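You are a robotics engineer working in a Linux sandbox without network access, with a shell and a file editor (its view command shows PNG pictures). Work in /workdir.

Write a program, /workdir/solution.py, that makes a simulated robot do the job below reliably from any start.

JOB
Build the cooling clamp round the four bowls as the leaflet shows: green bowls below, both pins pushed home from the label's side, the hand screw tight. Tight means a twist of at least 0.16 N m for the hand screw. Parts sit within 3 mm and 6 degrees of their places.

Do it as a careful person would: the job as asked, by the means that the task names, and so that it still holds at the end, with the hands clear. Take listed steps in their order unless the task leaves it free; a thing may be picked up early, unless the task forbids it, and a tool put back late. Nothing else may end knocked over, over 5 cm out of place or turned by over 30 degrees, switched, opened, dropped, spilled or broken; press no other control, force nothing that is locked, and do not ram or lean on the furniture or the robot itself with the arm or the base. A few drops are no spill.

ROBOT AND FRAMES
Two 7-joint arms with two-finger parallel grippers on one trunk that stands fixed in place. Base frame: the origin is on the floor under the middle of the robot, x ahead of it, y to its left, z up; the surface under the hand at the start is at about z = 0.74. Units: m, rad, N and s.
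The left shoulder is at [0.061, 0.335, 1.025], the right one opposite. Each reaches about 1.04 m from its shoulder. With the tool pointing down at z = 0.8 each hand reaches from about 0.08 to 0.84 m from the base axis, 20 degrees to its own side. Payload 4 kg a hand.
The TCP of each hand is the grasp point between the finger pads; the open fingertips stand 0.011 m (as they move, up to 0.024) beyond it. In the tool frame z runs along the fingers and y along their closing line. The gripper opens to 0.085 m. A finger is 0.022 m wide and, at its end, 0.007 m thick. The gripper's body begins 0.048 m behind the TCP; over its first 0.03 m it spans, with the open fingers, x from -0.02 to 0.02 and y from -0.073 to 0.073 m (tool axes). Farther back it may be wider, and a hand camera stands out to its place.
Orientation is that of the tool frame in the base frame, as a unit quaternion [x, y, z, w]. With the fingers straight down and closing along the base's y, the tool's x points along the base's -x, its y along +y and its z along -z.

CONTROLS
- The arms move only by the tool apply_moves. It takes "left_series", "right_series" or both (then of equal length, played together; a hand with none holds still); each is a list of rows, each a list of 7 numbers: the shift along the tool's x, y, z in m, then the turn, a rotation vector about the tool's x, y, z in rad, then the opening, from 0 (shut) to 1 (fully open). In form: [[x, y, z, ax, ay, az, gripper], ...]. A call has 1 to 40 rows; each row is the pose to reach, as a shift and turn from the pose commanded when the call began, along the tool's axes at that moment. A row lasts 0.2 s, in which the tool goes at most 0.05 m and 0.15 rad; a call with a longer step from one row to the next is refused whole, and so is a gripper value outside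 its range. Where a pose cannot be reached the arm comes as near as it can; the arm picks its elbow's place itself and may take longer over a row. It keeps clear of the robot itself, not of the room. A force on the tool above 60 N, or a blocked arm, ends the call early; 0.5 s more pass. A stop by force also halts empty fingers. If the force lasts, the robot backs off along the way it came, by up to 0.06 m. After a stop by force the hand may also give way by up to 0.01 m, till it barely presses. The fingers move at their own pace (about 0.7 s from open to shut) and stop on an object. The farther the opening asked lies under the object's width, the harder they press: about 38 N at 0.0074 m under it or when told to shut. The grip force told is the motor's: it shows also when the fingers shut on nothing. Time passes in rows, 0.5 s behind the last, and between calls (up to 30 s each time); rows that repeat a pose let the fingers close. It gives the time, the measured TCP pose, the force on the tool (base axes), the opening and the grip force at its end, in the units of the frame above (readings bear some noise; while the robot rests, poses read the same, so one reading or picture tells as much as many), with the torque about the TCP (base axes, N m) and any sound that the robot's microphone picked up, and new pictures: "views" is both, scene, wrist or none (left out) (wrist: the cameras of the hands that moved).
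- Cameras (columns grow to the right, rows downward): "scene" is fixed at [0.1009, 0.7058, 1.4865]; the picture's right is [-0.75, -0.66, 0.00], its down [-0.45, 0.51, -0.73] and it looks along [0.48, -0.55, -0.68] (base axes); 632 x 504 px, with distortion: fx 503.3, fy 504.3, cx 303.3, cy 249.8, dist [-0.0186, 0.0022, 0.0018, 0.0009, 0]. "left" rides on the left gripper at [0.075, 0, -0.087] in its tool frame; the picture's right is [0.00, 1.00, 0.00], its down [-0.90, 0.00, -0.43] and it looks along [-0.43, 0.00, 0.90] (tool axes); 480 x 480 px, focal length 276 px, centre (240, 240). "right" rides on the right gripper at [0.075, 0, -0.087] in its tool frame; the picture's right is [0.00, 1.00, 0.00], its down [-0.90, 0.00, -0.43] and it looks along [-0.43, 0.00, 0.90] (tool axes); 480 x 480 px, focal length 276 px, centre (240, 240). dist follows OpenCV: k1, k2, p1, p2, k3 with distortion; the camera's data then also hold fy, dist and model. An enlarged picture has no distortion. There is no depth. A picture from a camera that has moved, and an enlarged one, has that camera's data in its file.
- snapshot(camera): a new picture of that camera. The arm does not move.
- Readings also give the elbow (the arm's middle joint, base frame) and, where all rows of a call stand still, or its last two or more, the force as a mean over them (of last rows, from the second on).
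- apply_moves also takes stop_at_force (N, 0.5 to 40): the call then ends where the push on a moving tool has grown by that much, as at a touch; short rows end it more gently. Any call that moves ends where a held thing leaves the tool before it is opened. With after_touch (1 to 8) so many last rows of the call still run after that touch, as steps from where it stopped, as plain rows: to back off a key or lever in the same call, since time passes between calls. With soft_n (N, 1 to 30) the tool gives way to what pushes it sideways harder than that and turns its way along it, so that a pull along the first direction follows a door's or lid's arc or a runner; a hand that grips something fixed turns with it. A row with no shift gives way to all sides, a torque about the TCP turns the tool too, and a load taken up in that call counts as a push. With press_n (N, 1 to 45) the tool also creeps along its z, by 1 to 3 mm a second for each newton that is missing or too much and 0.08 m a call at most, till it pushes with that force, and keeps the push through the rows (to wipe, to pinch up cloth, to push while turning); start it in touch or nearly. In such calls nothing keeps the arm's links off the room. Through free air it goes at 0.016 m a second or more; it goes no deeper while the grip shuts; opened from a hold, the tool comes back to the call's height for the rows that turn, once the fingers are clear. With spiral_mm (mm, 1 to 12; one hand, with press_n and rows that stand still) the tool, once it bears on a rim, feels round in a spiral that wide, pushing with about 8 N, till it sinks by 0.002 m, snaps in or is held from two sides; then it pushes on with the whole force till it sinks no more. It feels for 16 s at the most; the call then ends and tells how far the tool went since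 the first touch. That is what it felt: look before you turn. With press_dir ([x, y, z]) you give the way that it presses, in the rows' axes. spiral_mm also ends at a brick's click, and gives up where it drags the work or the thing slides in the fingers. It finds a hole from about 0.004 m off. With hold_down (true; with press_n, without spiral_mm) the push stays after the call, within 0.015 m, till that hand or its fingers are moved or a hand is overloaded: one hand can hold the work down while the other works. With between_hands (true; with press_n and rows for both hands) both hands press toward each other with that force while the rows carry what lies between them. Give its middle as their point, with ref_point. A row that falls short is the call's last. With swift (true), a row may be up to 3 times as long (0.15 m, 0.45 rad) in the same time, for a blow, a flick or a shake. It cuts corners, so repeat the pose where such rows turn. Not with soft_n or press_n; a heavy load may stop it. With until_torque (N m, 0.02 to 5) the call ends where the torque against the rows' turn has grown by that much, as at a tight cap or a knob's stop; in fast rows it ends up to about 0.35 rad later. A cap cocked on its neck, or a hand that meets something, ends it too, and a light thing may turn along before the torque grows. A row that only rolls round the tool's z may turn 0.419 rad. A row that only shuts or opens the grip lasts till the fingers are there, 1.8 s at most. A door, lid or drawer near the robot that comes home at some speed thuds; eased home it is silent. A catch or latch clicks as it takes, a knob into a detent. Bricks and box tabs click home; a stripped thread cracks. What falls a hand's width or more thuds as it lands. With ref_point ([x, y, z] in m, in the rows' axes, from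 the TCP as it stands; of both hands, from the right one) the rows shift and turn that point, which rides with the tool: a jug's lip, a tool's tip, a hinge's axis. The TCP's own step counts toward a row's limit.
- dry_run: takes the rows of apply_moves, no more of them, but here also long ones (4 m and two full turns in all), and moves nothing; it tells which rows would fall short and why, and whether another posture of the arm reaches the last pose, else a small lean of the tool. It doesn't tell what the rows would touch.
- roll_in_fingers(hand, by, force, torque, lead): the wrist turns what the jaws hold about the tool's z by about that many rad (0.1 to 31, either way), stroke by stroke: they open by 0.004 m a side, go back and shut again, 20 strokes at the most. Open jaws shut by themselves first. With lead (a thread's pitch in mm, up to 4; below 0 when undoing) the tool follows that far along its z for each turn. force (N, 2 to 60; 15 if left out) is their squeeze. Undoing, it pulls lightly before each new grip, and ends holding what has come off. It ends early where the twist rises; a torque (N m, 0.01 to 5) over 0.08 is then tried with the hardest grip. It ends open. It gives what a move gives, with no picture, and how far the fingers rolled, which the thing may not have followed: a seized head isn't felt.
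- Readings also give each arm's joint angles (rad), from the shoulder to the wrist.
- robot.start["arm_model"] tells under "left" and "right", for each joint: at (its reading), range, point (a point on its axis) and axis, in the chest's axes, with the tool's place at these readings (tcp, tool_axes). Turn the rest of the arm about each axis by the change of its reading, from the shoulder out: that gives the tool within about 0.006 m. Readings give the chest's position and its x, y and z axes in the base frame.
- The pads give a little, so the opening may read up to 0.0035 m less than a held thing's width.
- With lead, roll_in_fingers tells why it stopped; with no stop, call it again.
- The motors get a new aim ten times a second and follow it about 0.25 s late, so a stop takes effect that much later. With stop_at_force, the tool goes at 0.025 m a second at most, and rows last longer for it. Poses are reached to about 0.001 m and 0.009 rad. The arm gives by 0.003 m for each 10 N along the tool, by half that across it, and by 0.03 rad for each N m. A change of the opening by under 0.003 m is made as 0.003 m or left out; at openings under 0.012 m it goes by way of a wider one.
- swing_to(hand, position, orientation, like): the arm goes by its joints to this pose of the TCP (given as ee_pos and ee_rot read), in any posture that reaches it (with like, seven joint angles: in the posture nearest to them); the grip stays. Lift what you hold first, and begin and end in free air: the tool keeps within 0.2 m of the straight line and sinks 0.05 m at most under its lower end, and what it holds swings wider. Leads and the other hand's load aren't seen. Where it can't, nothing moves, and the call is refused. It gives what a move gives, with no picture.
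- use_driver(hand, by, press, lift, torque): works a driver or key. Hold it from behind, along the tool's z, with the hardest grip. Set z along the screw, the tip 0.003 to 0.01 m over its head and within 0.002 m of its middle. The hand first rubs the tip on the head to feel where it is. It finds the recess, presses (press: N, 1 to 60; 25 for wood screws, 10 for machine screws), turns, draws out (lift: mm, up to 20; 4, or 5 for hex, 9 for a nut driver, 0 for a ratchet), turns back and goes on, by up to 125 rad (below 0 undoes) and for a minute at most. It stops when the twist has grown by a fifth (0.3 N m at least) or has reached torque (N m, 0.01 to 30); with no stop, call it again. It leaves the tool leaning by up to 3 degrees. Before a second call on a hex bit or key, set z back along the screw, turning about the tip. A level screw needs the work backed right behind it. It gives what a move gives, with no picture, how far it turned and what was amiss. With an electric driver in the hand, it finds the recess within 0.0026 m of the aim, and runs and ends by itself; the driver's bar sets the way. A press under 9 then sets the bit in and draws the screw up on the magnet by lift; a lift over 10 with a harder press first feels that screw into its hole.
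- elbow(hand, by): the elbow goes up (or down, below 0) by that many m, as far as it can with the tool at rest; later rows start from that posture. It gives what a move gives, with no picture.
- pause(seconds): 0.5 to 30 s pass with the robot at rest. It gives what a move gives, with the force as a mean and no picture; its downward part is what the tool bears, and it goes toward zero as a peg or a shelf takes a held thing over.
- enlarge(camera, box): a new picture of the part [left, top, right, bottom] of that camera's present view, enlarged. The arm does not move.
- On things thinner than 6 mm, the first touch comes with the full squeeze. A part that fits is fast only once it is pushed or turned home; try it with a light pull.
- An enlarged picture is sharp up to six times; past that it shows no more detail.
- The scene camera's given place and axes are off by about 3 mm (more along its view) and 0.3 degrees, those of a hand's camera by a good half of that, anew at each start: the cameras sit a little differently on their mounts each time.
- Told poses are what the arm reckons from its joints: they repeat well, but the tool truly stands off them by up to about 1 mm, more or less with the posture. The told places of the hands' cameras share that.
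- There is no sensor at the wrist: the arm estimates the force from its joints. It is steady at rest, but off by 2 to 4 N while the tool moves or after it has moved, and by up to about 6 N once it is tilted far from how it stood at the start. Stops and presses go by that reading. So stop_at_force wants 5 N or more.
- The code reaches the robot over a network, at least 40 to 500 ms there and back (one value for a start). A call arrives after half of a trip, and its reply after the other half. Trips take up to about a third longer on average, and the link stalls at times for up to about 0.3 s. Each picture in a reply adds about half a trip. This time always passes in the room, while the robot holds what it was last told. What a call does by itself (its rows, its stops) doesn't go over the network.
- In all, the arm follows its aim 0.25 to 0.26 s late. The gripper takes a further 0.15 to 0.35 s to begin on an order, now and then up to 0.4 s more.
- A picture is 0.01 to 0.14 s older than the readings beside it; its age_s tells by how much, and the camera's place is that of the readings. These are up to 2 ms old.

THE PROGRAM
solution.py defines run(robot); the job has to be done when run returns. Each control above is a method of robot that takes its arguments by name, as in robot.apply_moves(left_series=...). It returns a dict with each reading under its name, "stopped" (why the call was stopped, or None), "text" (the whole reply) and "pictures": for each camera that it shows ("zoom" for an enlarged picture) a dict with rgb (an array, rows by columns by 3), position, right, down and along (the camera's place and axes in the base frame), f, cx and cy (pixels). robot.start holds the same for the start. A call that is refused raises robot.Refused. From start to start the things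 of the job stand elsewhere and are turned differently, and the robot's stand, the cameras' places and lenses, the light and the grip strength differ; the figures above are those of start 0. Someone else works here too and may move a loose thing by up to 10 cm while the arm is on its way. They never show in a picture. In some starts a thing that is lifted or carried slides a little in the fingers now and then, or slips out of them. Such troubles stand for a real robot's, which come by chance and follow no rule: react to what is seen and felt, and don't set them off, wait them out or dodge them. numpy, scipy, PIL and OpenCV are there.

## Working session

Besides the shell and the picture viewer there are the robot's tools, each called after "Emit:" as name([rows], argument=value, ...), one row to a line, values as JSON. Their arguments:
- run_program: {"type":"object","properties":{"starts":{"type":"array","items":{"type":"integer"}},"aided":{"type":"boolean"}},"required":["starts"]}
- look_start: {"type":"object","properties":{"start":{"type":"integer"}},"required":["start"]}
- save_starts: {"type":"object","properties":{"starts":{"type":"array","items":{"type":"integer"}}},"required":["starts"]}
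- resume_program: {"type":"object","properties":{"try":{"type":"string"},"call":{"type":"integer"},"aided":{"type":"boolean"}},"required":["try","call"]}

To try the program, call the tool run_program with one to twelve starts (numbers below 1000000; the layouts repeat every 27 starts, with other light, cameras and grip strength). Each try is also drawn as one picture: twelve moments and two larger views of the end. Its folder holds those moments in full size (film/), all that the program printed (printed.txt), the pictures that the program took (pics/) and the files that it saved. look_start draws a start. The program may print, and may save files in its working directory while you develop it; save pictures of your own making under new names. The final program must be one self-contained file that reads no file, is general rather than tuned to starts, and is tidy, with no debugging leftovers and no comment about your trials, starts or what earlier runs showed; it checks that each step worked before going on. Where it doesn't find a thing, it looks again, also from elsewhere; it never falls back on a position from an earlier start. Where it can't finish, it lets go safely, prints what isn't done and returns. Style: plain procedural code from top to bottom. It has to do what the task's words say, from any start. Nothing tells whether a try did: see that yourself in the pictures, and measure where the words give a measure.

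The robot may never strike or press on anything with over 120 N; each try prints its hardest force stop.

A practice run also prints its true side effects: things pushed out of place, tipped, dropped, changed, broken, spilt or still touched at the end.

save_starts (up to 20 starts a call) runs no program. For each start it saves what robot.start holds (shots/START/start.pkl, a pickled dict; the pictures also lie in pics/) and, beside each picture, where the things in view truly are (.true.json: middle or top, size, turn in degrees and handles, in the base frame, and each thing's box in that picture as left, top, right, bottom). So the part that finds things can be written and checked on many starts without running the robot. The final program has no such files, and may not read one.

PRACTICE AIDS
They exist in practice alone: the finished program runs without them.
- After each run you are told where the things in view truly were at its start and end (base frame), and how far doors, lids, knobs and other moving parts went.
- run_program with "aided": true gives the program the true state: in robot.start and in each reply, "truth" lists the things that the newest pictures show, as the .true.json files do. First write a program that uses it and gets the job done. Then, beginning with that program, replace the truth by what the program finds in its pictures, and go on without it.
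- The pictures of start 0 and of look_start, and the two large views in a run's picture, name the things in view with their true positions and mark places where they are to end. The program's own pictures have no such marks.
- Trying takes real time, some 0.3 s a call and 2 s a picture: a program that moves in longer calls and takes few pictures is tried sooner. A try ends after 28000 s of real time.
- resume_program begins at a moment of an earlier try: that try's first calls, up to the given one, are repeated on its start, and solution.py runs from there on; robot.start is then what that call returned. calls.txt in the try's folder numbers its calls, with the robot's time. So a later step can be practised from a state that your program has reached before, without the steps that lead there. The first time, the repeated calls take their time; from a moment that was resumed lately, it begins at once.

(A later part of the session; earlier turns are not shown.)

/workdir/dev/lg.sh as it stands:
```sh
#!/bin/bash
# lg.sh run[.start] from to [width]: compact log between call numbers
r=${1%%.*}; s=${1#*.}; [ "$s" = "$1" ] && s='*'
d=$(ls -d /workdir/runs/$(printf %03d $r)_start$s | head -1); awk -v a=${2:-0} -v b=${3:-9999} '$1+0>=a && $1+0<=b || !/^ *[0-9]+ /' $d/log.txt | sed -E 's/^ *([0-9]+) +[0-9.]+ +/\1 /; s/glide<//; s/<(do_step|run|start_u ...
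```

Emit:
run_program(starts=[1,2,4,15,16,18,8,10,12,13,14,17], aided=true)

```text
start 1: the program ran to its end; ended at 1029 s after 458 calls; force stops 0; side effects: none; picture: runs/021_start1/film.png
truly, at the start (base frame, m): guide rod middle [0.735, -0.095, 0.789], turned -90.0 degrees; guide rod middle [0.735, -0.15, 0.789], turned -90.0 degrees; guide rod middle [0.735, -0.205, 0.789], turned -90.0 degrees; guide rod middle [0.735, -0.26, 0.789], turned -90.0 degrees; green foil bowl middle [0.751, 0.526, 0.769], turned -129.0 degrees; green foil bowl middle [0.538, 0.297, 0.769], turned -90.0 degrees; gold foil bowl middle [0.702, 0.297, 0.769], turned -90.0 degrees; gold foil bowl middle [0.447, 0.507, 0.767], turned 31.0 degrees; wooden former middle [0.625, -0.17, 0.78], turned -90.0 degrees; yoke bar middle [0.71, 0.08, 0.759], turned -90.0 degrees; locking pin middle [0.519, -0.105, 0.767], turned -90.0 degrees; locking pin middle [0.519, -0.17, 0.767], turned -90.0 degrees; hand screw middle [0.505, -0.25, 0.777], turned 90.0 degrees; clamp base middle [0.545, 0.08, 0.815], turned -90.0 degrees; clamp parts board middle [0.62, 0.08, 0.759], turned -90.0 degrees
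truly, at the end (base frame, m): guide rod middle [0.493, 0.13, 0.799], turned 111.0 degrees; guide rod middle [0.595, 0.025, 0.799], turned -60.0 degrees; guide rod middle [0.596, 0.128, 0.799], turned -101.0 degrees; green foil bowl middle [0.751, 0.526, 0.769], turned -129.0 degrees; green foil bowl middle [0.538, 0.297, 0.769], turned -90.0 degrees; gold foil bowl middle [0.702, 0.297, 0.769], turned -90.0 degrees; gold foil bowl middle [0.446, 0.507, 0.767], turned 31.0 degrees; wooden former middle [0.625, -0.17, 0.78], turned -90.0 degrees; yoke bar middle [0.756, 0.074, 0.759], turned -89.0 degrees; locking pin middle [0.519, -0.17, 0.767], turned -90.0 degrees; hand screw middle [0.505, -0.25, 0.777], turned 90.0 degrees; relay middle [0.555, 0.825, 0.762], turned -90.0 degrees; heat knob middle [0.655, 0.83, 0.75], turned -90.0 degrees; blue wiping cloth middle [0.814, 0.771, 0.76], its own corners [[0.838, 0.81, 0.742], [0.912, 0.739, 0.743], [0.721, 0.728, 0.741], [0.749, 0.91, 0.741]], 27% lying open; timer middle [0.455, 0.855, 0.768], turned -90.0 degrees; relay middle [0.555, 0.895, 0.762], turned -90.0 degrees
Trying again: the rod has slipped out of the fingers.
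Trying again: no hand gets there.
Trying again: the fingers did not get hold of the rod.
Trying again: the fingers did not get hold of the rod.
Trying again: the fingers did not get hold of the rod.
Trying again: the rod has slipped out of the fingers.
Trying again: no hand gets there.
Trying again: the rod has slipped out of the fingers.
Trying again: no hand gets at the rod.
Trying again: no hand gets at the rod.
Trying again: no hand gets at the rod.
Trying again: no hand gets at the rod.
Trying again: no hand gets at the rod.
Trying again: no hand gets at the rod.
Not done: rod 4, bowl 1, bowl 2, bowl 3, bowl 4, former, yoke, pin 1, pin 2, hand screw, tightening the hand screw.

start 2: the program ran to its end; ended at 645 s after 358 calls; force stops 0; side effects: none; picture: runs/021_start2/film.png
truly, at the start (base frame, m): guide rod middle [0.735, -0.095, 0.789], turned -90.0 degrees; guide rod middle [0.735, -0.15, 0.789], turned -90.0 degrees; guide rod middle [0.735, -0.205, 0.789], turned -90.0 degrees; guide rod middle [0.735, -0.26, 0.789], turned -90.0 degrees; green foil bowl middle [0.779, 0.5, 0.769], turned -121.0 degrees; green foil bowl middle [0.538, 0.297, 0.769], turned -90.0 degrees; gold foil bowl middle [0.702, 0.297, 0.769], turned -90.0 degrees; gold foil bowl middle [0.513, 0.48, 0.769], turned 173.0 degrees; wooden former middle [0.625, -0.17, 0.78], turned -90.0 degrees; yoke bar middle [0.71, 0.08, 0.759], turned -90.0 degrees; locking pin middle [0.519, -0.105, 0.767], turned -90.0 degrees; locking pin middle [0.519, -0.17, 0.767], turned -90.0 degrees; hand screw middle [0.505, -0.25, 0.777], turned 90.0 degrees; clamp base middle [0.545, 0.08, 0.815], turned -90.0 degrees; clamp parts board middle [0.62, 0.08, 0.759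], turned -90.0 degrees
truly, at the end (base frame, m): guide rod middle [0.596, 0.029, 0.799], turned -80.0 degrees; guide rod middle [0.667, 0.026, 0.757], turned -141.0 degrees; guide rod middle [0.493, 0.132, 0.799], turned -80.0 degrees; guide rod middle [0.596, 0.132, 0.799], turned -80.0 degrees; green foil bowl middle [0.779, 0.5, 0.769], turned -121.0 degrees; green foil bowl middle [0.538, 0.297, 0.769], turned -90.0 degrees; gold foil bowl middle [0.702, 0.297, 0.769], turned -90.0 degrees; gold foil bowl middle [0.513, 0.48, 0.769], turned 173.0 degrees; wooden former middle [0.625, -0.17, 0.78], turned -90.0 degrees; yoke bar middle [0.71, 0.08, 0.759], turned -90.0 degrees; locking pin middle [0.519, -0.105, 0.767], turned -90.0 degrees; locking pin middle [0.519, -0.17, 0.767], turned -90.0 degrees; hand screw middle [0.505, -0.25, 0.777], turned 90.0 degrees; relay middle [0.555, 0.825, 0.762], turned -90.0 degrees; heat knob middle [0.655, 0.83, 0.75], turned -90.0 degrees; blue wiping cloth middle [0.814, 0.771, 0.76], its own corners [[0.838, 0.81, 0.742], [0.912, 0.739, 0.743], [0.721, 0.728, 0.741], [0.749, 0.91, 0.741]], 27% lying open
Trying again: the rod has slipped out of the fingers.
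Trying again: no hand gets there.
Trying again: no hand gets at the rod.
Trying again: no hand gets at the rod.
Trying again: no hand gets at the rod.
Trying again: no hand gets at the rod.
Trying again: no hand gets at the rod.
Not done: rod 4, bowl 1, bowl 2, bowl 3, bowl 4, former, yoke, pin 1, pin 2, hand screw, tightening the hand screw.

start 4: the program ran to its end; ended at 982 s after 541 calls; force stops 0; side effects: none; picture: runs/021_start4/film.png
truly, at the start (base frame, m): guide rod middle [0.735, -0.045, 0.789], turned -90.0 degrees; guide rod middle [0.735, -0.1, 0.789], turned -90.0 degrees; guide rod middle [0.735, -0.155, 0.789], turned -90.0 degrees; guide rod middle [0.735, -0.21, 0.789], turned -90.0 degrees; green foil bowl middle [0.777, 0.557, 0.769], turned 39.0 degrees; green foil bowl middle [0.538, 0.347, 0.769], turned -90.0 degrees; gold foil bowl middle [0.702, 0.347, 0.769], turned -90.0 degrees; gold foil bowl middle [0.559, 0.598, 0.765], turned 73.0 degrees; wooden former middle [0.625, -0.12, 0.78], turned -90.0 degrees; yoke bar middle [0.71, 0.13, 0.759], turned -90.0 degrees; locking pin middle [0.519, -0.055, 0.767], turned -90.0 degrees; locking pin middle [0.519, -0.12, 0.767], turned -90.0 degrees; hand screw middle [0.505, -0.2, 0.777], turned 90.0 degrees; clamp base middle [0.545, 0.13, 0.815], turned -90.0 degrees; clamp parts board middle [0.62, 0.13, 0.759], turned -90.0 degrees
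truly, at the end (base frame, m): guide rod middle [0.596, 0.078, 0.799], turned -80.0 degrees; guide rod middle [0.596, 0.182, 0.799], turned -100.0 degrees; guide rod middle [0.493, 0.182, 0.799], turned -92.0 degrees; guide rod middle [0.493, 0.079, 0.799], turned -90.0 degrees; green foil bowl middle [0.555, 0.341, 0.773], turned -153.0 degrees; green foil bowl middle [0.555, 0.342, 0.769], turned -123.0 degrees; gold foil bowl middle [0.632, 0.204, 0.789], turned -74.0 degrees; gold foil bowl middle [0.543, 0.129, 0.779], turned 113.0 degrees; wooden former middle [0.625, -0.12, 0.78], turned -90.0 degrees; yoke bar middle [0.71, 0.13, 0.759], turned -90.0 degrees; locking pin middle [0.519, -0.055, 0.767], turned -90.0 degrees; locking pin middle [0.519, -0.12, 0.767], turned -90.0 degrees; hand screw middle [0.505, -0.2, 0.777], turned 90.0 degrees; relay middle [0.555, 0.875, 0.762], turned -90.0 degrees; heat knob middle [0.655, 0.88, 0.75], turned -90.0 degrees; blue wiping cloth middle [0.815, 0.82, 0.76], its own corners [[0.839, 0.86, 0.742], [0.913, 0.788, 0.743], [0.722, 0.778, 0.741], [0.75, 0.959, 0.741]], 27% lying open
Trying again: the green bowl has slipped out of the fingers.
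Trying again: the gold bowl has slipped out of the fingers.
Trying again: no hand gets at the gold bowl.
Trying again: no hand gets at the gold bowl.
Trying again: it does not show how the gold bowl sits in the fingers.
Trying again: it does not show how the gold bowl sits in the fingers.
Trying again: it does not show how the gold bowl sits in the fingers.
Trying again: the gold bowl does not show at its place.
Not done: bowl 4, former, yoke, pin 1, pin 2, hand screw, tightening the hand screw.

start 15: the program ran to its end; ended at 392 s after 252 calls; force stops 1, the hardest at 60 N; side effects: none; picture: runs/021_start15/film.png
truly, at the start (base frame, m): guide rod middle [0.735, -0.095, 0.789], turned -90.0 degrees; guide rod middle [0.735, -0.15, 0.789], turned -90.0 degrees; guide rod middle [0.735, -0.205, 0.789], turned -90.0 degrees; guide rod middle [0.735, -0.26, 0.789], turned -90.0 degrees; green foil bowl middle [0.744, 0.522, 0.769], turned -152.0 degrees; green foil bowl middle [0.518, 0.297, 0.769], turned -165.0 degrees; gold foil bowl middle [0.702, 0.297, 0.769], turned -90.0 degrees; gold foil bowl middle [0.545, 0.513, 0.769], turned -154.0 degrees; wooden former middle [0.625, -0.17, 0.78], turned -90.0 degrees; yoke bar middle [0.71, 0.08, 0.759], turned -90.0 degrees; locking pin middle [0.519, -0.105, 0.767], turned -90.0 degrees; locking pin middle [0.519, -0.17, 0.767], turned -90.0 degrees; hand screw middle [0.505, -0.25, 0.777], turned 90.0 degrees; clamp base middle [0.545, 0.08, 0.815], turned -90.0 degrees; clamp parts board middle [0.62, 0.08, 0.759], turned -90.0 degrees
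truly, at the end (base frame, m): guide rod middle [0.597, 0.028, 0.799], turned -79.0 degrees; guide rod middle [0.67, 0.149, 0.757], turned -30.0 degrees; guide rod middle [0.735, -0.205, 0.789], turned -90.0 degrees; guide rod middle [0.735, -0.26, 0.789], turned -90.0 degrees; green foil bowl middle [0.744, 0.522, 0.769], turned -152.0 degrees; green foil bowl middle [0.518, 0.297, 0.769], turned -165.0 degrees; gold foil bowl middle [0.702, 0.297, 0.769], turned -90.0 degrees; gold foil bowl middle [0.545, 0.513, 0.769], turned -154.0 degrees; wooden former middle [0.625, -0.17, 0.78], turned -90.0 degrees; yoke bar middle [0.71, 0.08, 0.759], turned -90.0 degrees; locking pin middle [0.519, -0.105, 0.767], turned -90.0 degrees; locking pin middle [0.519, -0.17, 0.767], turned -90.0 degrees; hand screw middle [0.505, -0.25, 0.777], turned 90.0 degrees
Trying again: the rod does not show at its place.
Trying again: the fingers did not get hold of the rod.
Trying again: the fingers did not get hold of the rod.
Trying again: the fingers did not get hold of the rod.
Trying again: the fingers did not get hold of the rod.
Trying again: the fingers did not get hold of the rod.
Trying again: the fingers did not get hold of the rod.
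Trying again: the fingers did not get hold of the rod.
Trying again: the fingers did not get hold of the rod.
Trying again: the fingers did not get hold of the rod.
Trying again: the fingers did not get hold of the rod.
Trying again: the fingers did not get hold of the rod.
Not done: rod 2, rod 3, rod 4, bowl 1, bowl 2, bowl 3, bowl 4, former, yoke, pin 1, pin 2, hand screw, tightening the hand screw.

start 16: the program ran to its end; ended at 1304 s after 729 calls; force stops 0; side effects: none; picture: runs/021_start16/film.png
truly, at the start (base frame, m): guide rod middle [0.735, -0.095, 0.789], turned -90.0 degrees; guide rod middle [0.735, -0.15, 0.789], turned -90.0 degrees; guide rod middle [0.735, -0.205, 0.789], turned -90.0 degrees; guide rod middle [0.735, -0.26, 0.789], turned -90.0 degrees; green foil bowl middle [0.772, 0.502, 0.769], turned 54.0 degrees; green foil bowl middle [0.426, 0.297, 0.764], turned -91.0 degrees; gold foil bowl middle [0.702, 0.297, 0.769], turned -90.0 degrees; gold foil bowl middle [0.504, 0.503, 0.769], turned 120.0 degrees; wooden former middle [0.625, -0.17, 0.78], turned -90.0 degrees; yoke bar middle [0.71, 0.08, 0.759], turned -90.0 degrees; locking pin middle [0.519, -0.105, 0.767], turned -90.0 degrees; locking pin middle [0.519, -0.17, 0.767], turned -90.0 degrees; hand screw middle [0.505, -0.25, 0.777], turned 90.0 degrees; clamp base middle [0.545, 0.08, 0.815], turned -90.0 degrees; clamp parts board middle [0.62, 0.08, 0.759], turned -90.0 degrees
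truly, at the end (base frame, m): guide rod middle [0.6, 0.03, 0.799], turned -79.0 degrees; guide rod middle [0.598, 0.132, 0.799], turned -96.0 degrees; guide rod middle [0.495, 0.131, 0.799], turned -90.0 degrees; guide rod middle [0.497, 0.028, 0.799], turned -88.0 degrees; green foil bowl middle [0.545, 0.083, 0.783], turned 62.0 degrees; green foil bowl middle [0.545, 0.082, 0.779], turned -148.0 degrees; gold foil bowl middle [0.545, 0.083, 0.787], turned -55.0 degrees; gold foil bowl middle [0.545, 0.083, 0.791], turned 155.0 degrees; wooden former middle [0.546, 0.085, 0.806], turned -88.0 degrees; yoke bar middle [0.548, 0.08, 0.851], turned -89.0 degrees; locking pin middle [0.55, -0.021, 0.862], turned -89.0 degrees; locking pin middle [0.601, -0.055, 0.762], turned 65.0 degrees; hand screw middle [0.505, -0.25, 0.777], turned 90.0 degrees
Trying again: the yoke has slipped out of the fingers.
Trying again: the pin has slipped out of the fingers.
Trying again: the fingers did not get hold of the pin.
Trying again: the fingers did not get hold of the pin.
Trying again: the left hand did not get where it was sent.
Trying again: the fingers did not get hold of the pin.
Trying again: the pin has slipped out of the fingers.
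Not done: pin 2, hand screw, tightening the hand screw.

start 18: the program ran to its end; ended at 1319 s after 723 calls; force stops 0; side effects: none; picture: runs/021_start18/film.png
truly, at the start (base frame, m): guide rod middle [0.735, -0.095, 0.789], turned -90.0 degrees; guide rod middle [0.735, -0.15, 0.789], turned -90.0 degrees; guide rod middle [0.735, -0.205, 0.789], turned -90.0 degrees; guide rod middle [0.735, -0.26, 0.789], turned -90.0 degrees; green foil bowl middle [0.781, 0.516, 0.769], turned -81.0 degrees; green foil bowl middle [0.538, 0.297, 0.769], turned -90.0 degrees; gold foil bowl middle [0.702, 0.297, 0.769], turned -90.0 degrees; gold foil bowl middle [0.476, 0.522, 0.769], turned -22.0 degrees; wooden former middle [0.625, -0.17, 0.78], turned -90.0 degrees; yoke bar middle [0.71, 0.08, 0.759], turned -90.0 degrees; locking pin middle [0.519, -0.105, 0.767], turned -90.0 degrees; locking pin middle [0.519, -0.17, 0.767], turned -90.0 degrees; hand screw middle [0.505, -0.25, 0.777], turned 90.0 degrees; clamp base middle [0.545, 0.08, 0.815], turned -90.0 degrees; clamp parts board middle [0.62, 0.08, 0.759], turned -90.0 degrees
truly, at the end (base frame, m): guide rod middle [0.6, 0.029, 0.799], turned -79.0 degrees; guide rod middle [0.598, 0.132, 0.799], turned -110.0 degrees; guide rod middle [0.495, 0.13, 0.799], turned -89.0 degrees; guide rod middle [0.497, 0.027, 0.799], turned -89.0 degrees; green foil bowl middle [0.547, 0.081, 0.783], turned -56.0 degrees; green foil bowl middle [0.547, 0.081, 0.779], turned -26.0 degrees; gold foil bowl middle [0.547, 0.08, 0.787], turned -54.0 degrees; gold foil bowl middle [0.547, 0.08, 0.792], turned 23.0 degrees; wooden former middle [0.548, 0.08, 0.807], turned -89.0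 degrees; yoke bar middle [0.548, 0.08, 0.851], turned -89.0 degrees; locking pin middle [0.55, -0.023, 0.862], turned -89.0 degrees; locking pin middle [0.625, -0.286, 0.757], turned -146.0 degrees; hand screw middle [0.505, -0.25, 0.777], turned 90.0 degrees
Trying again: the fingers did not get hold of the pin.
Trying again: the fingers did not get hold of the pin.
Trying again: the fingers did not get hold of the pin.
Trying again: the fingers did not get hold of the pin.
Trying again: the fingers did not get hold of the pin.
Not done: pin 2, hand screw, tightening the hand screw.

start 8: the program ran to its end; ended at 1960 s after 918 calls; force stops 1, the hardest at 60 N; side effects: clamp base was pushed out of place; picture: runs/021_start8/film.png
truly, at the start (base frame, m): guide rod middle [0.735, 0.005, 0.789], turned -90.0 degrees; guide rod middle [0.735, -0.05, 0.789], turned -90.0 degrees; guide rod middle [0.735, -0.105, 0.789], turned -90.0 degrees; guide rod middle [0.735, -0.16, 0.789], turned -90.0 degrees; green foil bowl middle [0.748, 0.569, 0.769], turned -25.0 degrees; green foil bowl middle [0.446, 0.404, 0.767], turned -92.0 degrees; gold foil bowl middle [0.702, 0.397, 0.769], turned -90.0 degrees; gold foil bowl middle [0.522, 0.586, 0.769], turned -58.0 degrees; wooden former middle [0.625, -0.07, 0.78], turned -90.0 degrees; yoke bar middle [0.716, 0.146, 0.759], turned -78.0 degrees; locking pin middle [0.519, -0.005, 0.767], turned -90.0 degrees; locking pin middle [0.519, -0.07, 0.767], turned -90.0 degrees; hand screw middle [0.505, -0.15, 0.777], turned 90.0 degrees; clamp base middle [0.545, 0.18, 0.815], turned -90.0 degrees; clamp parts board middle [0.62, 0.18, 0.759], turned -90.0 degrees; cooling clamp leaflet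 middle [0.89, 0.18, 0.873], turned -90.0 degrees
truly, at the end (base frame, m): guide rod middle [0.633, 0.119, 0.799], turned -95.0 degrees; guide rod middle [0.66, 0.218, 0.799], turned -63.0 degrees; guide rod middle [0.561, 0.246, 0.799], turned -93.0 degrees; guide rod middle [0.533, 0.147, 0.799], turned -106.0 degrees; green foil bowl middle [0.595, 0.184, 0.783], turned -48.0 degrees; green foil bowl middle [0.595, 0.183, 0.779], turned 102.0 degrees; gold foil bowl middle [0.595, 0.184, 0.787], turned -77.0 degrees; gold foil bowl middle [0.595, 0.185, 0.791], turned -46.0 degrees; wooden former middle [0.594, 0.186, 0.806], turned -135.0 degrees; yoke bar middle [0.597, 0.182, 0.851], turned -105.0 degrees; locking pin middle [0.569, 0.085, 0.862], turned -106.0 degrees; locking pin middle [0.622, 0.281, 0.862], turned -104.0 degrees; hand screw middle [0.597, 0.182, 0.857], turned 126.0 degrees
The former is not quite in its place.
The former is not quite in its place.
The former is not quite in its place.
The former is not quite in its place.
Trying again: the pin has slipped out of the fingers.
The pin is not quite in its place.
Trying again: the pin does not show at its place.
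Trying again: the pin has slipped out of the fingers.
Trying again: the pin does not show at its place.
Trying again: the pin has slipped out of the fingers.
Trying again: the pin does not show at its place.
The pin is not quite in its place.
The clamp is built and the hand screw is tight.

start 10: the program ran to its end; ended at 1280 s after 638 calls; force stops 0; side effects: none; picture: runs/021_start10/film.png
truly, at the start (base frame, m): guide rod middle [0.735, -0.095, 0.789], turned -90.0 degrees; guide rod middle [0.735, -0.15, 0.789], turned -90.0 degrees; guide rod middle [0.735, -0.205, 0.789], turned -90.0 degrees; guide rod middle [0.735, -0.26, 0.789], turned -90.0 degrees; green foil bowl middle [0.703, 0.507, 0.769], turned 91.0 degrees; green foil bowl middle [0.538, 0.297, 0.769], turned -90.0 degrees; gold foil bowl middle [0.702, 0.297, 0.769], turned -90.0 degrees; gold foil bowl middle [0.49, 0.537, 0.768], turned -157.0 degrees; wooden former middle [0.625, -0.17, 0.78], turned -90.0 degrees; yoke bar middle [0.71, 0.08, 0.759], turned -90.0 degrees; locking pin middle [0.519, -0.105, 0.767], turned -90.0 degrees; locking pin middle [0.519, -0.17, 0.767], turned -90.0 degrees; hand screw middle [0.505, -0.25, 0.777], turned 90.0 degrees; clamp base middle [0.545, 0.08, 0.815], turned -90.0 degrees; clamp parts board middle [0.62, 0.08, 0.759], turned -90.0 degrees
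truly, at the end (base frame, m): guide rod middle [0.603, 0.03, 0.799], turned -80.0 degrees; guide rod middle [0.602, 0.133, 0.799], turned -100.0 degrees; guide rod middle [0.499, 0.132, 0.799], turned -92.0 degrees; guide rod middle [0.5, 0.03, 0.799], turned -90.0 degrees; green foil bowl middle [0.552, 0.082, 0.779], turned -22.0 degrees; gold foil bowl middle [0.553, 0.082, 0.787], turned -53.0 degrees; gold foil bowl middle [0.553, 0.082, 0.792], turned -124.0 degrees; wooden former middle [0.551, 0.082, 0.807], turned -88.0 degrees; yoke bar middle [0.552, 0.082, 0.851], turned -90.0 degrees; locking pin middle [0.55, -0.021, 0.862], turned -90.0 degrees; locking pin middle [0.55, 0.183, 0.862], turned -90.0 degrees; hand screw middle [0.552, 0.082, 0.857], turned 122.0 degrees
Trying again: the fingers did not get hold of the pin.
The clamp is built and the hand screw is tight.

start 12: the program ran to its end; ended at 1528 s after 673 calls; force stops 0; side effects: none; picture: runs/021_start12/film.png
truly, at the start (base frame, m): guide rod middle [0.735, -0.095, 0.789], turned -90.0 degrees; guide rod middle [0.735, -0.15, 0.789], turned -90.0 degrees; guide rod middle [0.735, -0.205, 0.789], turned -90.0 degrees; guide rod middle [0.735, -0.26, 0.789], turned -90.0 degrees; green foil bowl middle [0.759, 0.471, 0.769], turned -153.0 degrees; green foil bowl middle [0.465, 0.311, 0.769], turned 1.0 degrees; gold foil bowl middle [0.702, 0.297, 0.769], turned -90.0 degrees; gold foil bowl middle [0.519, 0.548, 0.765], turned 164.0 degrees; wooden former middle [0.625, -0.17, 0.78], turned -90.0 degrees; yoke bar middle [0.71, 0.08, 0.759], turned -90.0 degrees; locking pin middle [0.519, -0.105, 0.767], turned -90.0 degrees; locking pin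 middle [0.519, -0.17, 0.767], turned -90.0 degrees; hand screw middle [0.505, -0.25, 0.777], turned 90.0 degrees; clamp base middle [0.545, 0.08, 0.815], turned -90.0 degrees; clamp parts board middle [0.62, 0.08, 0.759], turned -90.0 degrees; cooling clamp leaflet middle [0.89, 0.08, 0.873], turned -90.0 degrees
truly, at the end (base frame, m): guide rod middle [0.628, 0.028, 0.799], turned -85.0 degrees; guide rod middle [0.637, 0.13, 0.799], turned -104.0 degrees; guide rod middle [0.534, 0.139, 0.799], turned -95.0 degrees; guide rod middle [0.525, 0.036, 0.799], turned -95.0 degrees; green foil bowl middle [0.583, 0.083, 0.783], turned -151.0 degrees; green foil bowl middle [0.583, 0.083, 0.779], turned -59.0 degrees; gold foil bowl middle [0.583, 0.083, 0.787], turned -62.0 degrees; gold foil bowl middle [0.583, 0.083, 0.791], turned 175.0 degrees; wooden former middle [0.582, 0.082, 0.806], turned -95.0 degrees; yoke bar middle [0.581, 0.083, 0.851], turned -95.0 degrees; locking pin middle [0.571, -0.019, 0.862], turned -96.0 degrees; locking pin middle [0.588, 0.185, 0.862], turned -93.0 degrees; hand screw middle [0.581, 0.083, 0.857], turned 121.0 degrees
The former is not quite in its place.
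The former is not quite in its place.
The pin is not quite in its place.
The pin is not quite in its place.
The pin is not quite in its place.
The clamp is built and the hand screw is tight.

start 13: the program ran to its end; ended at 1007 s after 647 calls; force stops 0; side effects: none; picture: runs/021_start13/film.png
truly, at the start (base frame, m): guide rod middle [0.735, -0.145, 0.789], turned -90.0 degrees; guide rod middle [0.735, -0.2, 0.789], turned -90.0 degrees; guide rod middle [0.735, -0.255, 0.789], turned -90.0 degrees; guide rod middle [0.735, -0.31, 0.789], turned -90.0 degrees; green foil bowl middle [0.783, 0.425, 0.769], turned -176.0 degrees; green foil bowl middle [0.538, 0.247, 0.769], turned -90.0 degrees; gold foil bowl middle [0.702, 0.247, 0.769], turned -90.0 degrees; gold foil bowl middle [0.464, 0.428, 0.769], turned -68.0 degrees; wooden former middle [0.625, -0.22, 0.78], turned -90.0 degrees; yoke bar middle [0.71, 0.03, 0.759], turned -90.0 degrees; locking pin middle [0.519, -0.155, 0.767], turned -90.0 degrees; locking pin middle [0.519, -0.22, 0.767], turned -90.0 degrees; hand screw middle [0.505, -0.3, 0.777], turned 90.0 degrees; clamp base middle [0.545, 0.03, 0.815], turned -90.0 degrees; clamp parts board middle [0.62, 0.03, 0.759], turned -90.0 degrees
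truly, at the end (base frame, m): guide rod middle [0.6, -0.02, 0.799], turned -79.0 degrees; guide rod middle [0.598, 0.083, 0.799], turned -100.0 degrees; guide rod middle [0.495, 0.081, 0.799], turned -89.0 degrees; guide rod middle [0.497, -0.022, 0.799], turned -89.0 degrees; green foil bowl middle [0.549, 0.031, 0.783], turned -167.0 degrees; green foil bowl middle [0.548, 0.031, 0.779], turned -107.0 degrees; gold foil bowl middle [0.548, 0.031, 0.788], turned -67.0 degrees; gold foil bowl middle [0.548, 0.031, 0.792], turned -6.0 degrees; wooden former middle [0.548, 0.031, 0.807], turned -90.0 degrees; yoke bar middle [0.548, 0.03, 0.851], turned -89.0 degrees; locking pin middle [0.549, -0.071, 0.862], turned -90.0 degrees; locking pin middle [0.628, -0.18, 0.757], turned -91.0 degrees; hand screw middle [0.505, -0.3, 0.777], turned 90.0 degrees; clamp base middle [0.547, 0.03, 0.815], turned -89.0 degrees; clamp parts board middle [0.62, 0.03, 0.759], turned -90.0 degrees
Trying again: it does not show how the gold bowl sits in the fingers.
Trying again: it does not show how the gold bowl sits in the fingers.
Trying again: it does not show how the gold bowl sits in the fingers.
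Trying again: the pin has slipped out of the fingers.
Trying again: the fingers did not get hold of the pin.
Trying again: the fingers did not get hold of the pin.
Trying again: the fingers did not get hold of the pin.
Trying again: the fingers did not get hold of the pin.
Trying again: the fingers did not get hold of the pin.
Trying again: the fingers did not get hold of the pin.
Trying again: the fingers did not get hold of the pin.
Trying again: the fingers did not get hold of the pin.
Trying again: the fingers did not get hold of the pin.
Not done: pin 2, hand screw, tightening the hand screw.

start 14: the program ran to its end; ended at 556 s after 338 calls; force stops 0; side effects: none; picture: runs/021_start14/film.png
truly, at the start (base frame, m): guide rod middle [0.735, -0.195, 0.789], turned -90.0 degrees; guide rod middle [0.735, -0.25, 0.789], turned -90.0 degrees; guide rod middle [0.735, -0.305, 0.789], turned -90.0 degrees; guide rod middle [0.735, -0.36, 0.789], turned -90.0 degrees; green foil bowl middle [0.769, 0.373, 0.769], turned -111.0 degrees; green foil bowl middle [0.538, 0.197, 0.769], turned -90.0 degrees; gold foil bowl middle [0.702, 0.197, 0.769], turned -90.0 degrees; gold foil bowl middle [0.53, 0.423, 0.769], turned 15.0 degrees; wooden former middle [0.625, -0.27, 0.78], turned -90.0 degrees; yoke bar middle [0.74, -0.02, 0.759], turned 99.0 degrees; locking pin middle [0.519, -0.205, 0.767], turned -90.0 degrees; locking pin middle [0.519, -0.27, 0.767], turned -90.0 degrees; hand screw middle [0.505, -0.35, 0.777], turned 90.0 degrees; clamp base middle [0.545, -0.02, 0.815], turned -90.0 degrees; clamp parts board middle [0.62, -0.02, 0.759], turned -90.0 degrees
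truly, at the end (base frame, m): guide rod middle [0.596, -0.071, 0.799], turned -80.0 degrees; guide rod middle [0.596, 0.032, 0.799], turned -100.0 degrees; guide rod middle [0.493, 0.032, 0.799], turned -90.0 degrees; guide rod middle [0.494, -0.071, 0.799], turned -90.0 degrees; green foil bowl middle [0.545, -0.02, 0.783], turned -104.0 degrees; green foil bowl middle [0.545, -0.02, 0.779], turned -111.0 degrees; gold foil bowl middle [0.545, -0.02, 0.788], turned -51.0 degrees; gold foil bowl middle [0.545, -0.02, 0.792], turned 65.0 degrees; wooden former middle [0.546, -0.02, 0.807], turned -89.0 degrees; yoke bar middle [0.74, -0.02, 0.759], turned 99.0 degrees; locking pin middle [0.519, -0.205, 0.767], turned -90.0 degrees; locking pin middle [0.519, -0.27, 0.767], turned -90.0 degrees; hand screw middle [0.505, -0.35, 0.777], turned 90.0 degrees
Trying again: no hand gets at the yoke.
Trying again: no hand gets at the yoke.
Trying again: no hand gets at the yoke.
Trying again: no hand gets at the yoke.
Trying again: no hand gets at the yoke.
Trying again: no hand gets at the yoke.
Trying again: no hand gets at the yoke.
Trying again: no hand gets at the yoke.
Trying again: no hand gets at the yoke.
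Trying again: no hand gets at the yoke.
Trying again: no hand gets at the yoke.
Trying again: no hand gets at the yoke.
Not done: yoke, pin 1, pin 2, hand screw, tightening the hand screw.

start 17: the program ran to its end; ended at 830 s after 491 calls; force stops 0; side effects: none; picture: runs/021_start17/film.png
truly, at the start (base frame, m): guide rod middle [0.735, -0.045, 0.789], turned -90.0 degrees; guide rod middle [0.735, -0.1, 0.789], turned -90.0 degrees; guide rod middle [0.735, -0.155, 0.789], turned -90.0 degrees; guide rod middle [0.735, -0.21, 0.789], turned -90.0 degrees; green foil bowl middle [0.763, 0.521, 0.769], turned -3.0 degrees; green foil bowl middle [0.538, 0.347, 0.769], turned -90.0 degrees; gold foil bowl middle [0.702, 0.347, 0.769], turned -90.0 degrees; gold foil bowl middle [0.53, 0.523, 0.769], turned 160.0 degrees; wooden former middle [0.756, -0.303, 0.78], turned -139.0 degrees; yoke bar middle [0.71, 0.13, 0.759], turned -90.0 degrees; locking pin middle [0.519, -0.055, 0.767], turned -90.0 degrees; locking pin middle [0.519, -0.12, 0.767], turned -90.0 degrees; hand screw middle [0.505, -0.2, 0.777], turned 90.0 degrees; clamp base middle [0.545, 0.13, 0.815], turned -90.0 degrees; clamp parts board middle [0.62, 0.13, 0.759], turned -90.0 degrees
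truly, at the end (base frame, m): guide rod middle [0.596, 0.079, 0.799], turned -70.0 degrees; guide rod middle [0.596, 0.182, 0.799], turned -93.0 degrees; guide rod middle [0.493, 0.182, 0.799], turned -90.0 degrees; guide rod middle [0.494, 0.079, 0.799], turned -89.0 degrees; green foil bowl middle [0.522, 0.12, 0.799], turned 32.0 degrees; green foil bowl middle [0.519, 0.119, 0.797], turned -37.0 degrees; gold foil bowl middle [0.525, 0.121, 0.802], turned -37.0 degrees; gold foil bowl middle [0.528, 0.122, 0.805], turned -148.0 degrees; wooden former middle [0.756, -0.303, 0.78], turned -139.0 degrees; yoke bar middle [0.71, 0.13, 0.759], turned -90.0 degrees; locking pin middle [0.519, -0.055, 0.767], turned -90.0 degrees; locking pin middle [0.519, -0.12, 0.767], turned -90.0 degrees; hand screw middle [0.505, -0.2, 0.777], turned 90.0 degrees
Trying again: the fingers did not get hold of the former.
Trying again: the fingers did not get hold of the former.
Trying again: the fingers did not get hold of the former.
Trying again: the fingers did not get hold of the former.
Trying again: the fingers did not get hold of the former.
Trying again: the fingers did not get hold of the former.
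Trying again: the fingers did not get hold of the former.
Trying again: the fingers did not get hold of the former.
Trying again: the fingers did not get hold of the former.
Trying again: the fingers did not get hold of the former.
Trying again: the fingers did not get hold of the former.
Trying again: the fingers did not get hold of the former.
Not done: former, yoke, pin 1, pin 2, hand screw, tightening the hand screw.
```

```bash
cd /workdir; for s in 10 18; do n=$(grep -m1 "===== pin 2" runs/021_start$s/log.txt | awk '{print $1}'); echo "--- $s"; dev/lg.sh 21.$s $n $((n+20)) 170 | grep -v "^[0-9]* . travel<park"; done
```

```text
--- 10
409 fit pin measure<inspect<build_in v [123] sup 0.89 moved [-1.4 0.3 -0.3] 0.9deg tilt 90.4 err [1.9 -0.2 1.1] truth [549 -21 862] y-90 t0
409 fit pin measure<inspect<build_in v [123] sup 0.91 moved [6.5 0.5 0] 1.1deg tilt 90.8 err [1.8 -0.2 1.5] truth [549 -21 862] y-90 t0
409 ===== result pin 1 True
409 ===== pin 2
410 R travel<go_to_lookout 13 [451.5 -199.8 1052.7] yaw -90 F [-0.9 3.2 -0.4] gap 84.7/0 J[0.1 0.3 -0.3 1.5 0.1 1.4 1.2] 
412 fit pin measure<search<build_in v [125] sup 0.89 moved [0.6 -0.6 1.2] 0.9deg tilt 90.2 err [2.3 -0.5 -0] truth [519 -170 767] y-90 t0
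413 dry ['left hand would fall short: row 5, 6 (row 5: the arm would meet the other arm; short by 0.02 m and 0.035 rad; another posture of the arm reaches the last pose)'
414 dry ['left hand would fall short: row 5, 6 (row 5: the arm would meet the other arm; short by 0.124 m and 0.14 rad; no clear posture reaches the last pose from here; 
416 R travel<fetch 18 [517.4 -215 891.4] yaw -1 F [-2.9 3.4 0.3] gap 27.5/0 J[-0.1 0.6 -0.6 1.6 0.4 1 2.5] 
418 R travel<fetch 6 [518.1 -170.4 862.4] yaw -1 F [-3.3 2.2 1.4] gap 27.5/0 J[0 0.7 -0.5 1.6 0.4 0.9 2.5] 
419 fit pin measure<fetch<build_in v [127] sup 0.93 moved [-0.1 0.4 -1.1] 0.7deg tilt 90.4 err [2.2 0.1 -1] truth [519 -170 767] y-90 t0
419 fit pin measure<fetch<build_in v [126, 127] sup 0.96 moved [-0.6 0.1 2] 0.8deg tilt 89.6 err [1.6 0.2 0.7] truth [519 -170 767] y-90 t0
420 R fetch<build_in 4 [487.5 -169.3 828.4] yaw -0 F [-2.4 0.8 1.6] gap 27.5/0  
421 R settle<fetch 2 [488 -169.6 819.7] yaw -0 F [-2.3 4.1 0.2] gap 27.5/0  
422 R fetch<build_in 9 [487.8 -170 788.3] yaw -0 F [-2.7 1.2 0.6] gap 27.5/0  
423 R set_gap<fetch<build_in 4 [487.9 -170 788.5] yaw 0 F [-2.3 1.1 2] gap 12.8/27  
424 R lift<build_in 7 [487.9 -169.7 828.5] yaw 0 F [-3.4 4.5 0.4] gap 12.8/27  
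426 R travel<set_down 8 [598.2 -161.6 804.9] yaw 0 F [-3.9 3.3 0.9] gap 12.8/27 J[0 0.9 -0.5 1.4 0.5 1 2.5] 
427 R lower<set_down 18 [597.7 -160 780] yaw 0 F [-1.4 2.4 3.3] gap 12.8/27  !! ["stopped in row 15 (right hand): the force on the tool changed by as much as was asked; t
428 R set_gap<let_go<set_down 4 [597.7 -160 780] yaw 0 F [-1.3 2.5 2.9] gap 26.7/0  
429 R let_go<set_down 6 [597.4 -159.9 829.8] yaw 0 F [-1.5 3.3 -0.3] gap 26.7/0  
--- 18
446 fit pin measure<inspect<build_in v [147] sup 0.90 moved [0.3 0.2 -0.6] 0.7deg tilt 90.7 err [-0.7 -0.6 -0.2] truth [550 -22 862] y-89 t1
446 fit pin measure<inspect<build_in v [147] sup 0.47 moved [1.1 0.2 -1] 0.1deg tilt 90.1 err [-7.8 -0.7 -0.7] truth [550 -22 862] y-89 t1
446 fit pin measure<inspect<build_in v [147] sup 0.32 moved [1.9 0.3 -0.5] 2.4deg tilt 90 err [-15 -1.4 -0.3] truth [550 -22 862] y-89 t1
446 fit pin measure<inspect<build_in v [147] sup 0.38 moved [-3.6 -2.7 -0.2] 1.3deg tilt 89.9 err [-28.5 -4.2 0] truth [550 -22 862] y-89 t1
446 fit pin measure<inspect<build_in v [147] sup 0.41 moved [-2.5 -2.5 -0.1] 1.2deg tilt 89.8 err [-35.5 -4.1 0] truth [550 -22 862] y-89 t1
446 ===== result pin 1 True
446 ===== pin 2
447 R travel<go_to_lookout 13 [447.6 -200.9 1051.5] yaw -90 F [-1 -1.3 -1.9] gap 85.1/0 J[0.2 0.3 -0.2 1.6 0 1.3 1.2] 
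449 fit pin measure<search<build_in v [149] sup 0.91 moved [1.1 0.2 0.6] 0.8deg tilt 90.1 err [0.2 -0.6 -1] truth [519 -170 767] y-90 t0
450 dry ['left hand would fall short: row 5, 6 (row 5: the arm would meet the other arm; short by 0.021 m and 0.035 rad; no clear posture reaches the last pose from here;
451 dry ['left hand would fall short: row 5, 6 (row 5: the arm would meet the other arm; short by 0.12 m and 0.14 rad; no clear posture reaches the last pose from here; i
453 R travel<fetch 18 [514.7 -215.4 891.6] yaw -1 F [-0.9 -0.8 -1.2] gap 27.5/0 J[-0 0.6 -0.4 1.7 0.3 1 2.6] 
455 R travel<fetch 6 [516.7 -170.9 860.7] yaw -1 F [-1.8 -1.2 -0.9] gap 27.5/0 J[0.1 0.7 -0.4 1.6 0.3 0.9 2.5] 
456 fit pin measure<fetch<build_in v [151] sup 0.89 moved [1.2 0.4 -1] 1.1deg tilt 90.4 err [1.4 0.1 -1.9] truth [519 -170 767] y-90 t0
456 fit pin measure<fetch<build_in v [150, 151] sup 0.95 moved [-0.7 0.1 1.5] 0.6deg tilt 89.8 err [0.8 0.2 -0.6] truth [519 -170 767] y-90 t0
457 R fetch<build_in 4 [486.5 -168.9 826.7] yaw -0 F [-0.5 -0.8 -0.4] gap 27.5/0  
458 R settle<fetch 2 [486.5 -170.4 818.4] yaw 0 F [-0.3 -0.4 -0.6] gap 27.5/0  
459 R settle<fetch 2 [487.5 -169.9 818.9] yaw -0 F [-0.6 -0.4 -1.3] gap 27.5/0  
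460 R fetch<build_in 10 [486.6 -170.1 787.2] yaw 0 F [-1 -1.2 -0.4] gap 27.5/0  
461 R set_gap<fetch<build_in 4 [486.4 -170.1 786.5] yaw 0 F [-1.5 -1.1 -0.4] gap 12.8/38  
462 R lift<build_in 7 [487.1 -170.3 826.6] yaw 0 F [-0.4 -0.2 -1.3] gap 12.8/38  
464 R travel<set_down 8 [594.4 -159.4 805.1] yaw 0 F [-0.8 -1 -0.4] gap 12.8/37 J[0.1 0.9 -0.4 1.4 0.3 1 2.6] 
465 R lower<set_down 18 [594.7 -159 777.9] yaw 0 F [-0.1 -1.3 -0.2] gap 12.8/38  !! ["stopped in row 17 (right hand): the force on the tool changed by as much as was aske
466 R set_gap<let_go<set_down 4 [594.8 -158.9 777.9] yaw 0 F [0.1 -1.3 -0.5] gap 26.4/0  
```

```bash
cd /workdir; dev/lg.sh 21.10 430 462 150 | grep -v "travel<park\|take_stock" | cut -c1-150 | tail -32; echo; dev/lg.sh 21.18 467 900 150 | grep -E "measure<fetch.*, |fetch<build_in [0-9]{1,2} |PRINT" | grep -v "build_in 4 .*gap 2[67]" | head -16
```

```text
430 R travel<go_to_lookout 19 [601.5 -191.8 1051.8] yaw -90 F [-3.1 3.6 0.5] gap 85.3/0 J[0.2 0.6 -0.2 1 0.1 1.6 1.3] 
434 R travel<go_to_see 10 [617.5 -135.8 919.2] yaw -75 F [-0.8 3.5 0.7] gap 85.3/0 J[0.4 0.8 -0.1 1.1 0.4 1.3 1.2] 
435 fit pin measure<survey<search<build_in v [130] sup 0.91 moved [-0.5 -2.9 -2.8] 3.8deg tilt 76.1 err [1.2 -5.3 -9.3] truth [629 -159 757] y-90 t4
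435 fit pin measure<survey<search<build_in v [130] sup 0.91 moved [0 -0.4 -0.8] 1.0deg tilt 75.3 err [1.2 -5.9 -10.3] truth [629 -159 757] y-90 t4
437 R travel<go_to_see 8 [638.6 -217.3 908.1] yaw -75 F [-1.8 3.6 1.2] gap 85.3/0 J[-0.1 0.8 -0.4 1.1 0.1 1.3 1.7] 
438 fit pin measure<survey<search<build_in v [130, 131] sup 0.84 moved [-0.1 3.3 6.3] 6.1deg tilt 80.5 err [1.5 -1.7 -2.6] truth [629 -159 757] y-90 t
438 fit pin measure<survey<search<build_in v [130, 131] sup 0.81 moved [0.3 -0 -0.2] 1.7deg tilt 82.2 err [1.9 -1.6 -2.3] truth [629 -159 757] y-90 t4
441 L travel<fetch 25 [593.3 -69 903] yaw 2 F [-0.4 1.6 0.3] gap 26.7/0 J[0.6 0.8 -0.3 1.1 0.5 1.1 2.1] 
442 L travel<fetch 4 [599.9 -114.4 885.1] yaw -2 F [0.2 1.2 2.3] gap 26.7/0 J[0.6 0.9 -0.3 1 0.5 1.1 2.2] 
444 L travel<fetch 6 [606.9 -159.8 855.5] yaw -2 F [-0.5 1.5 0.5] gap 26.7/0 J[0.7 1.1 -0.3 0.8 0.5 1.1 2.1] 
445 fit pin measure<fetch<build_in v [133] sup 0.95 moved [1.8 0.5 -1] 0.8deg tilt 82.1 err [3.6 -0.9 -3.3] truth [629 -159 757] y-90 t4
445 fit pin measure<fetch<build_in v [132, 133] sup 0.92 moved [-0.9 -0.1 1.4] 0.5deg tilt 81.9 err [2.7 -1.2 -2] truth [629 -159 757] y-90 t4
446 L fetch<build_in 4 [585.5 -158.9 812.9] yaw -2 F [0.3 0.3 1] gap 26.7/0  
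447 L settle<fetch 2 [587.7 -159 804.9] yaw -2 F [0.7 1.7 1.6] gap 26.7/0  
448 L fetch<build_in 9 [596.4 -160.1 778.3] yaw -2 F [-2.3 1.3 6.1] gap 27.3/0  
449 L set_gap<fetch<build_in 4 [596.4 -160.1 778.3] yaw -2 F [-2.3 1.4 6.1] gap 27.3/0  
450 L fetch<build_in 5 [582.9 -158.2 819.4] yaw -2 F [0.2 1.1 -2] gap 26.7/0  
450 PRINT Trying again: the fingers did not get hold of the pin.
453 R travel<go_to_lookout 11 [603.9 -189.6 1052] yaw -90 F [-1.8 1.8 -2] gap 85.3/0 J[0.1 0.6 -0.3 0.9 0.1 1.6 1.2] 
455 fit pin measure<search<build_in v [135] sup 0.82 moved [-0.6 0.5 0.8] 0.8deg tilt 81.7 err [2.2 -0.5 -1.3] truth [629 -159 757] y-90 t4
456 dry ['left hand would fall short: row 5, 6 (row 5: the arm would meet the other arm; short by 0.023 m and 0.035 rad; no clear posture reaches the 
458 R travel<fetch 20 [643.3 -205.1 879.7] yaw -1 F [-2.7 3.8 2.3] gap 27.3/0 J[-0 1 -0.6 0.9 0.4 1.5 2.7] 
460 R travel<fetch 6 [639.6 -159.8 850.8] yaw -0 F [-1.6 1.4 -0.3] gap 27.3/0 J[0.1 1 -0.6 0.9 0.4 1.4 2.6] 
461 fit pin measure<fetch<build_in v [137] sup 0.93 moved [-0.4 -0.2 -2.2] 0.2deg tilt 81.9 err [1.7 -0.6 -3.4] truth [629 -159 757] y-90 t4
461 fit pin measure<fetch<build_in v [136, 137] sup 0.90 moved [-0.9 0.1 3.1] 0.4deg tilt 81.5 err [0.9 -0.5 -0.5] truth [629 -159 757] y-90 t4
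462 R fetch<build_in 4 [606.8 -159 821.4] yaw -1 F [-0.5 3 0] gap 27.3/0  

483 fit pin measure<fetch<build_in v [156, 157] sup 0.90 moved [-0.4 -0 0.5] 0.5deg tilt 81.9 err [0.6 0.3 -3] truth [628 -159 757] y-90 t4
486 L fetch<build_in 9 [593.4 -158.8 777.4] yaw -1 F [-2.9 3.9 6.4] gap 26.9/0  
488 L fetch<build_in 5 [579.7 -157.5 818.7] yaw -0 F [-0.7 1 0.2] gap 26.9/0  
488 PRINT Trying again: the fingers did not get hold of the pin.
499 fit pin measure<fetch<build_in v [160, 161] sup 0.86 moved [-0.5 0.4 1.6] 2.1deg tilt 80.1 err [-0.5 1 -2.7] truth [628 -159 757] y-90 t4
503 R fetch<build_in 10 [605.4 -158.5 778.3] yaw 1 F [0 0.1 -1.1] gap 26.9/0  
504 R set_gap<fetch<build_in 4 [605.5 -158.4 778.5] yaw 1 F [0 0.2 -1] gap 12.8/38  
526 fit pin measure<fetch<build_in v [166, 167] sup 0.94 moved [-0 -0.1 -0.1] 1.0deg tilt 83.5 err [0.8 0.5 -1.8] truth [629 -159 757] y-89 t4
530 L fetch<build_in 9 [594 -159.8 777.8] yaw 1 F [-2.6 2.4 6.8] gap 26.9/0  
532 L fetch<build_in 5 [579.1 -158.7 817.3] yaw 1 F [-1.8 0.8 -0.9] gap 26.9/0  
532 PRINT Trying again: the fingers did not get hold of the pin.
543 fit pin measure<fetch<build_in v [170, 171] sup 0.89 moved [-0.8 0.2 2.6] 0.8deg tilt 82.8 err [0.2 0.2 -1.4] truth [629 -159 757] y-89 t4
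547 R fetch<build_in 10 [599.3 -159.9 779.8] yaw 1 F [0 -0.3 0.3] gap 27.5/0  
548 R set_gap<fetch<build_in 4 [599.3 -159.9 779.9] yaw 1 F [0.1 -0.4 0.4] gap 12.8/38  
571 fit pin measure<fetch<build_in v [176, 177] sup 0.84 moved [-0.2 -0.1 -1.5] 1.3deg tilt 83.6 err [-0.2 0.6 -0.5] truth [628 -189 757] y-88 t4
575 R fetch<build_in 9 [596.8 -189.3 780.1] yaw -178 F [-1.1 -0.1 -0.3] gap 27.2/0  
```

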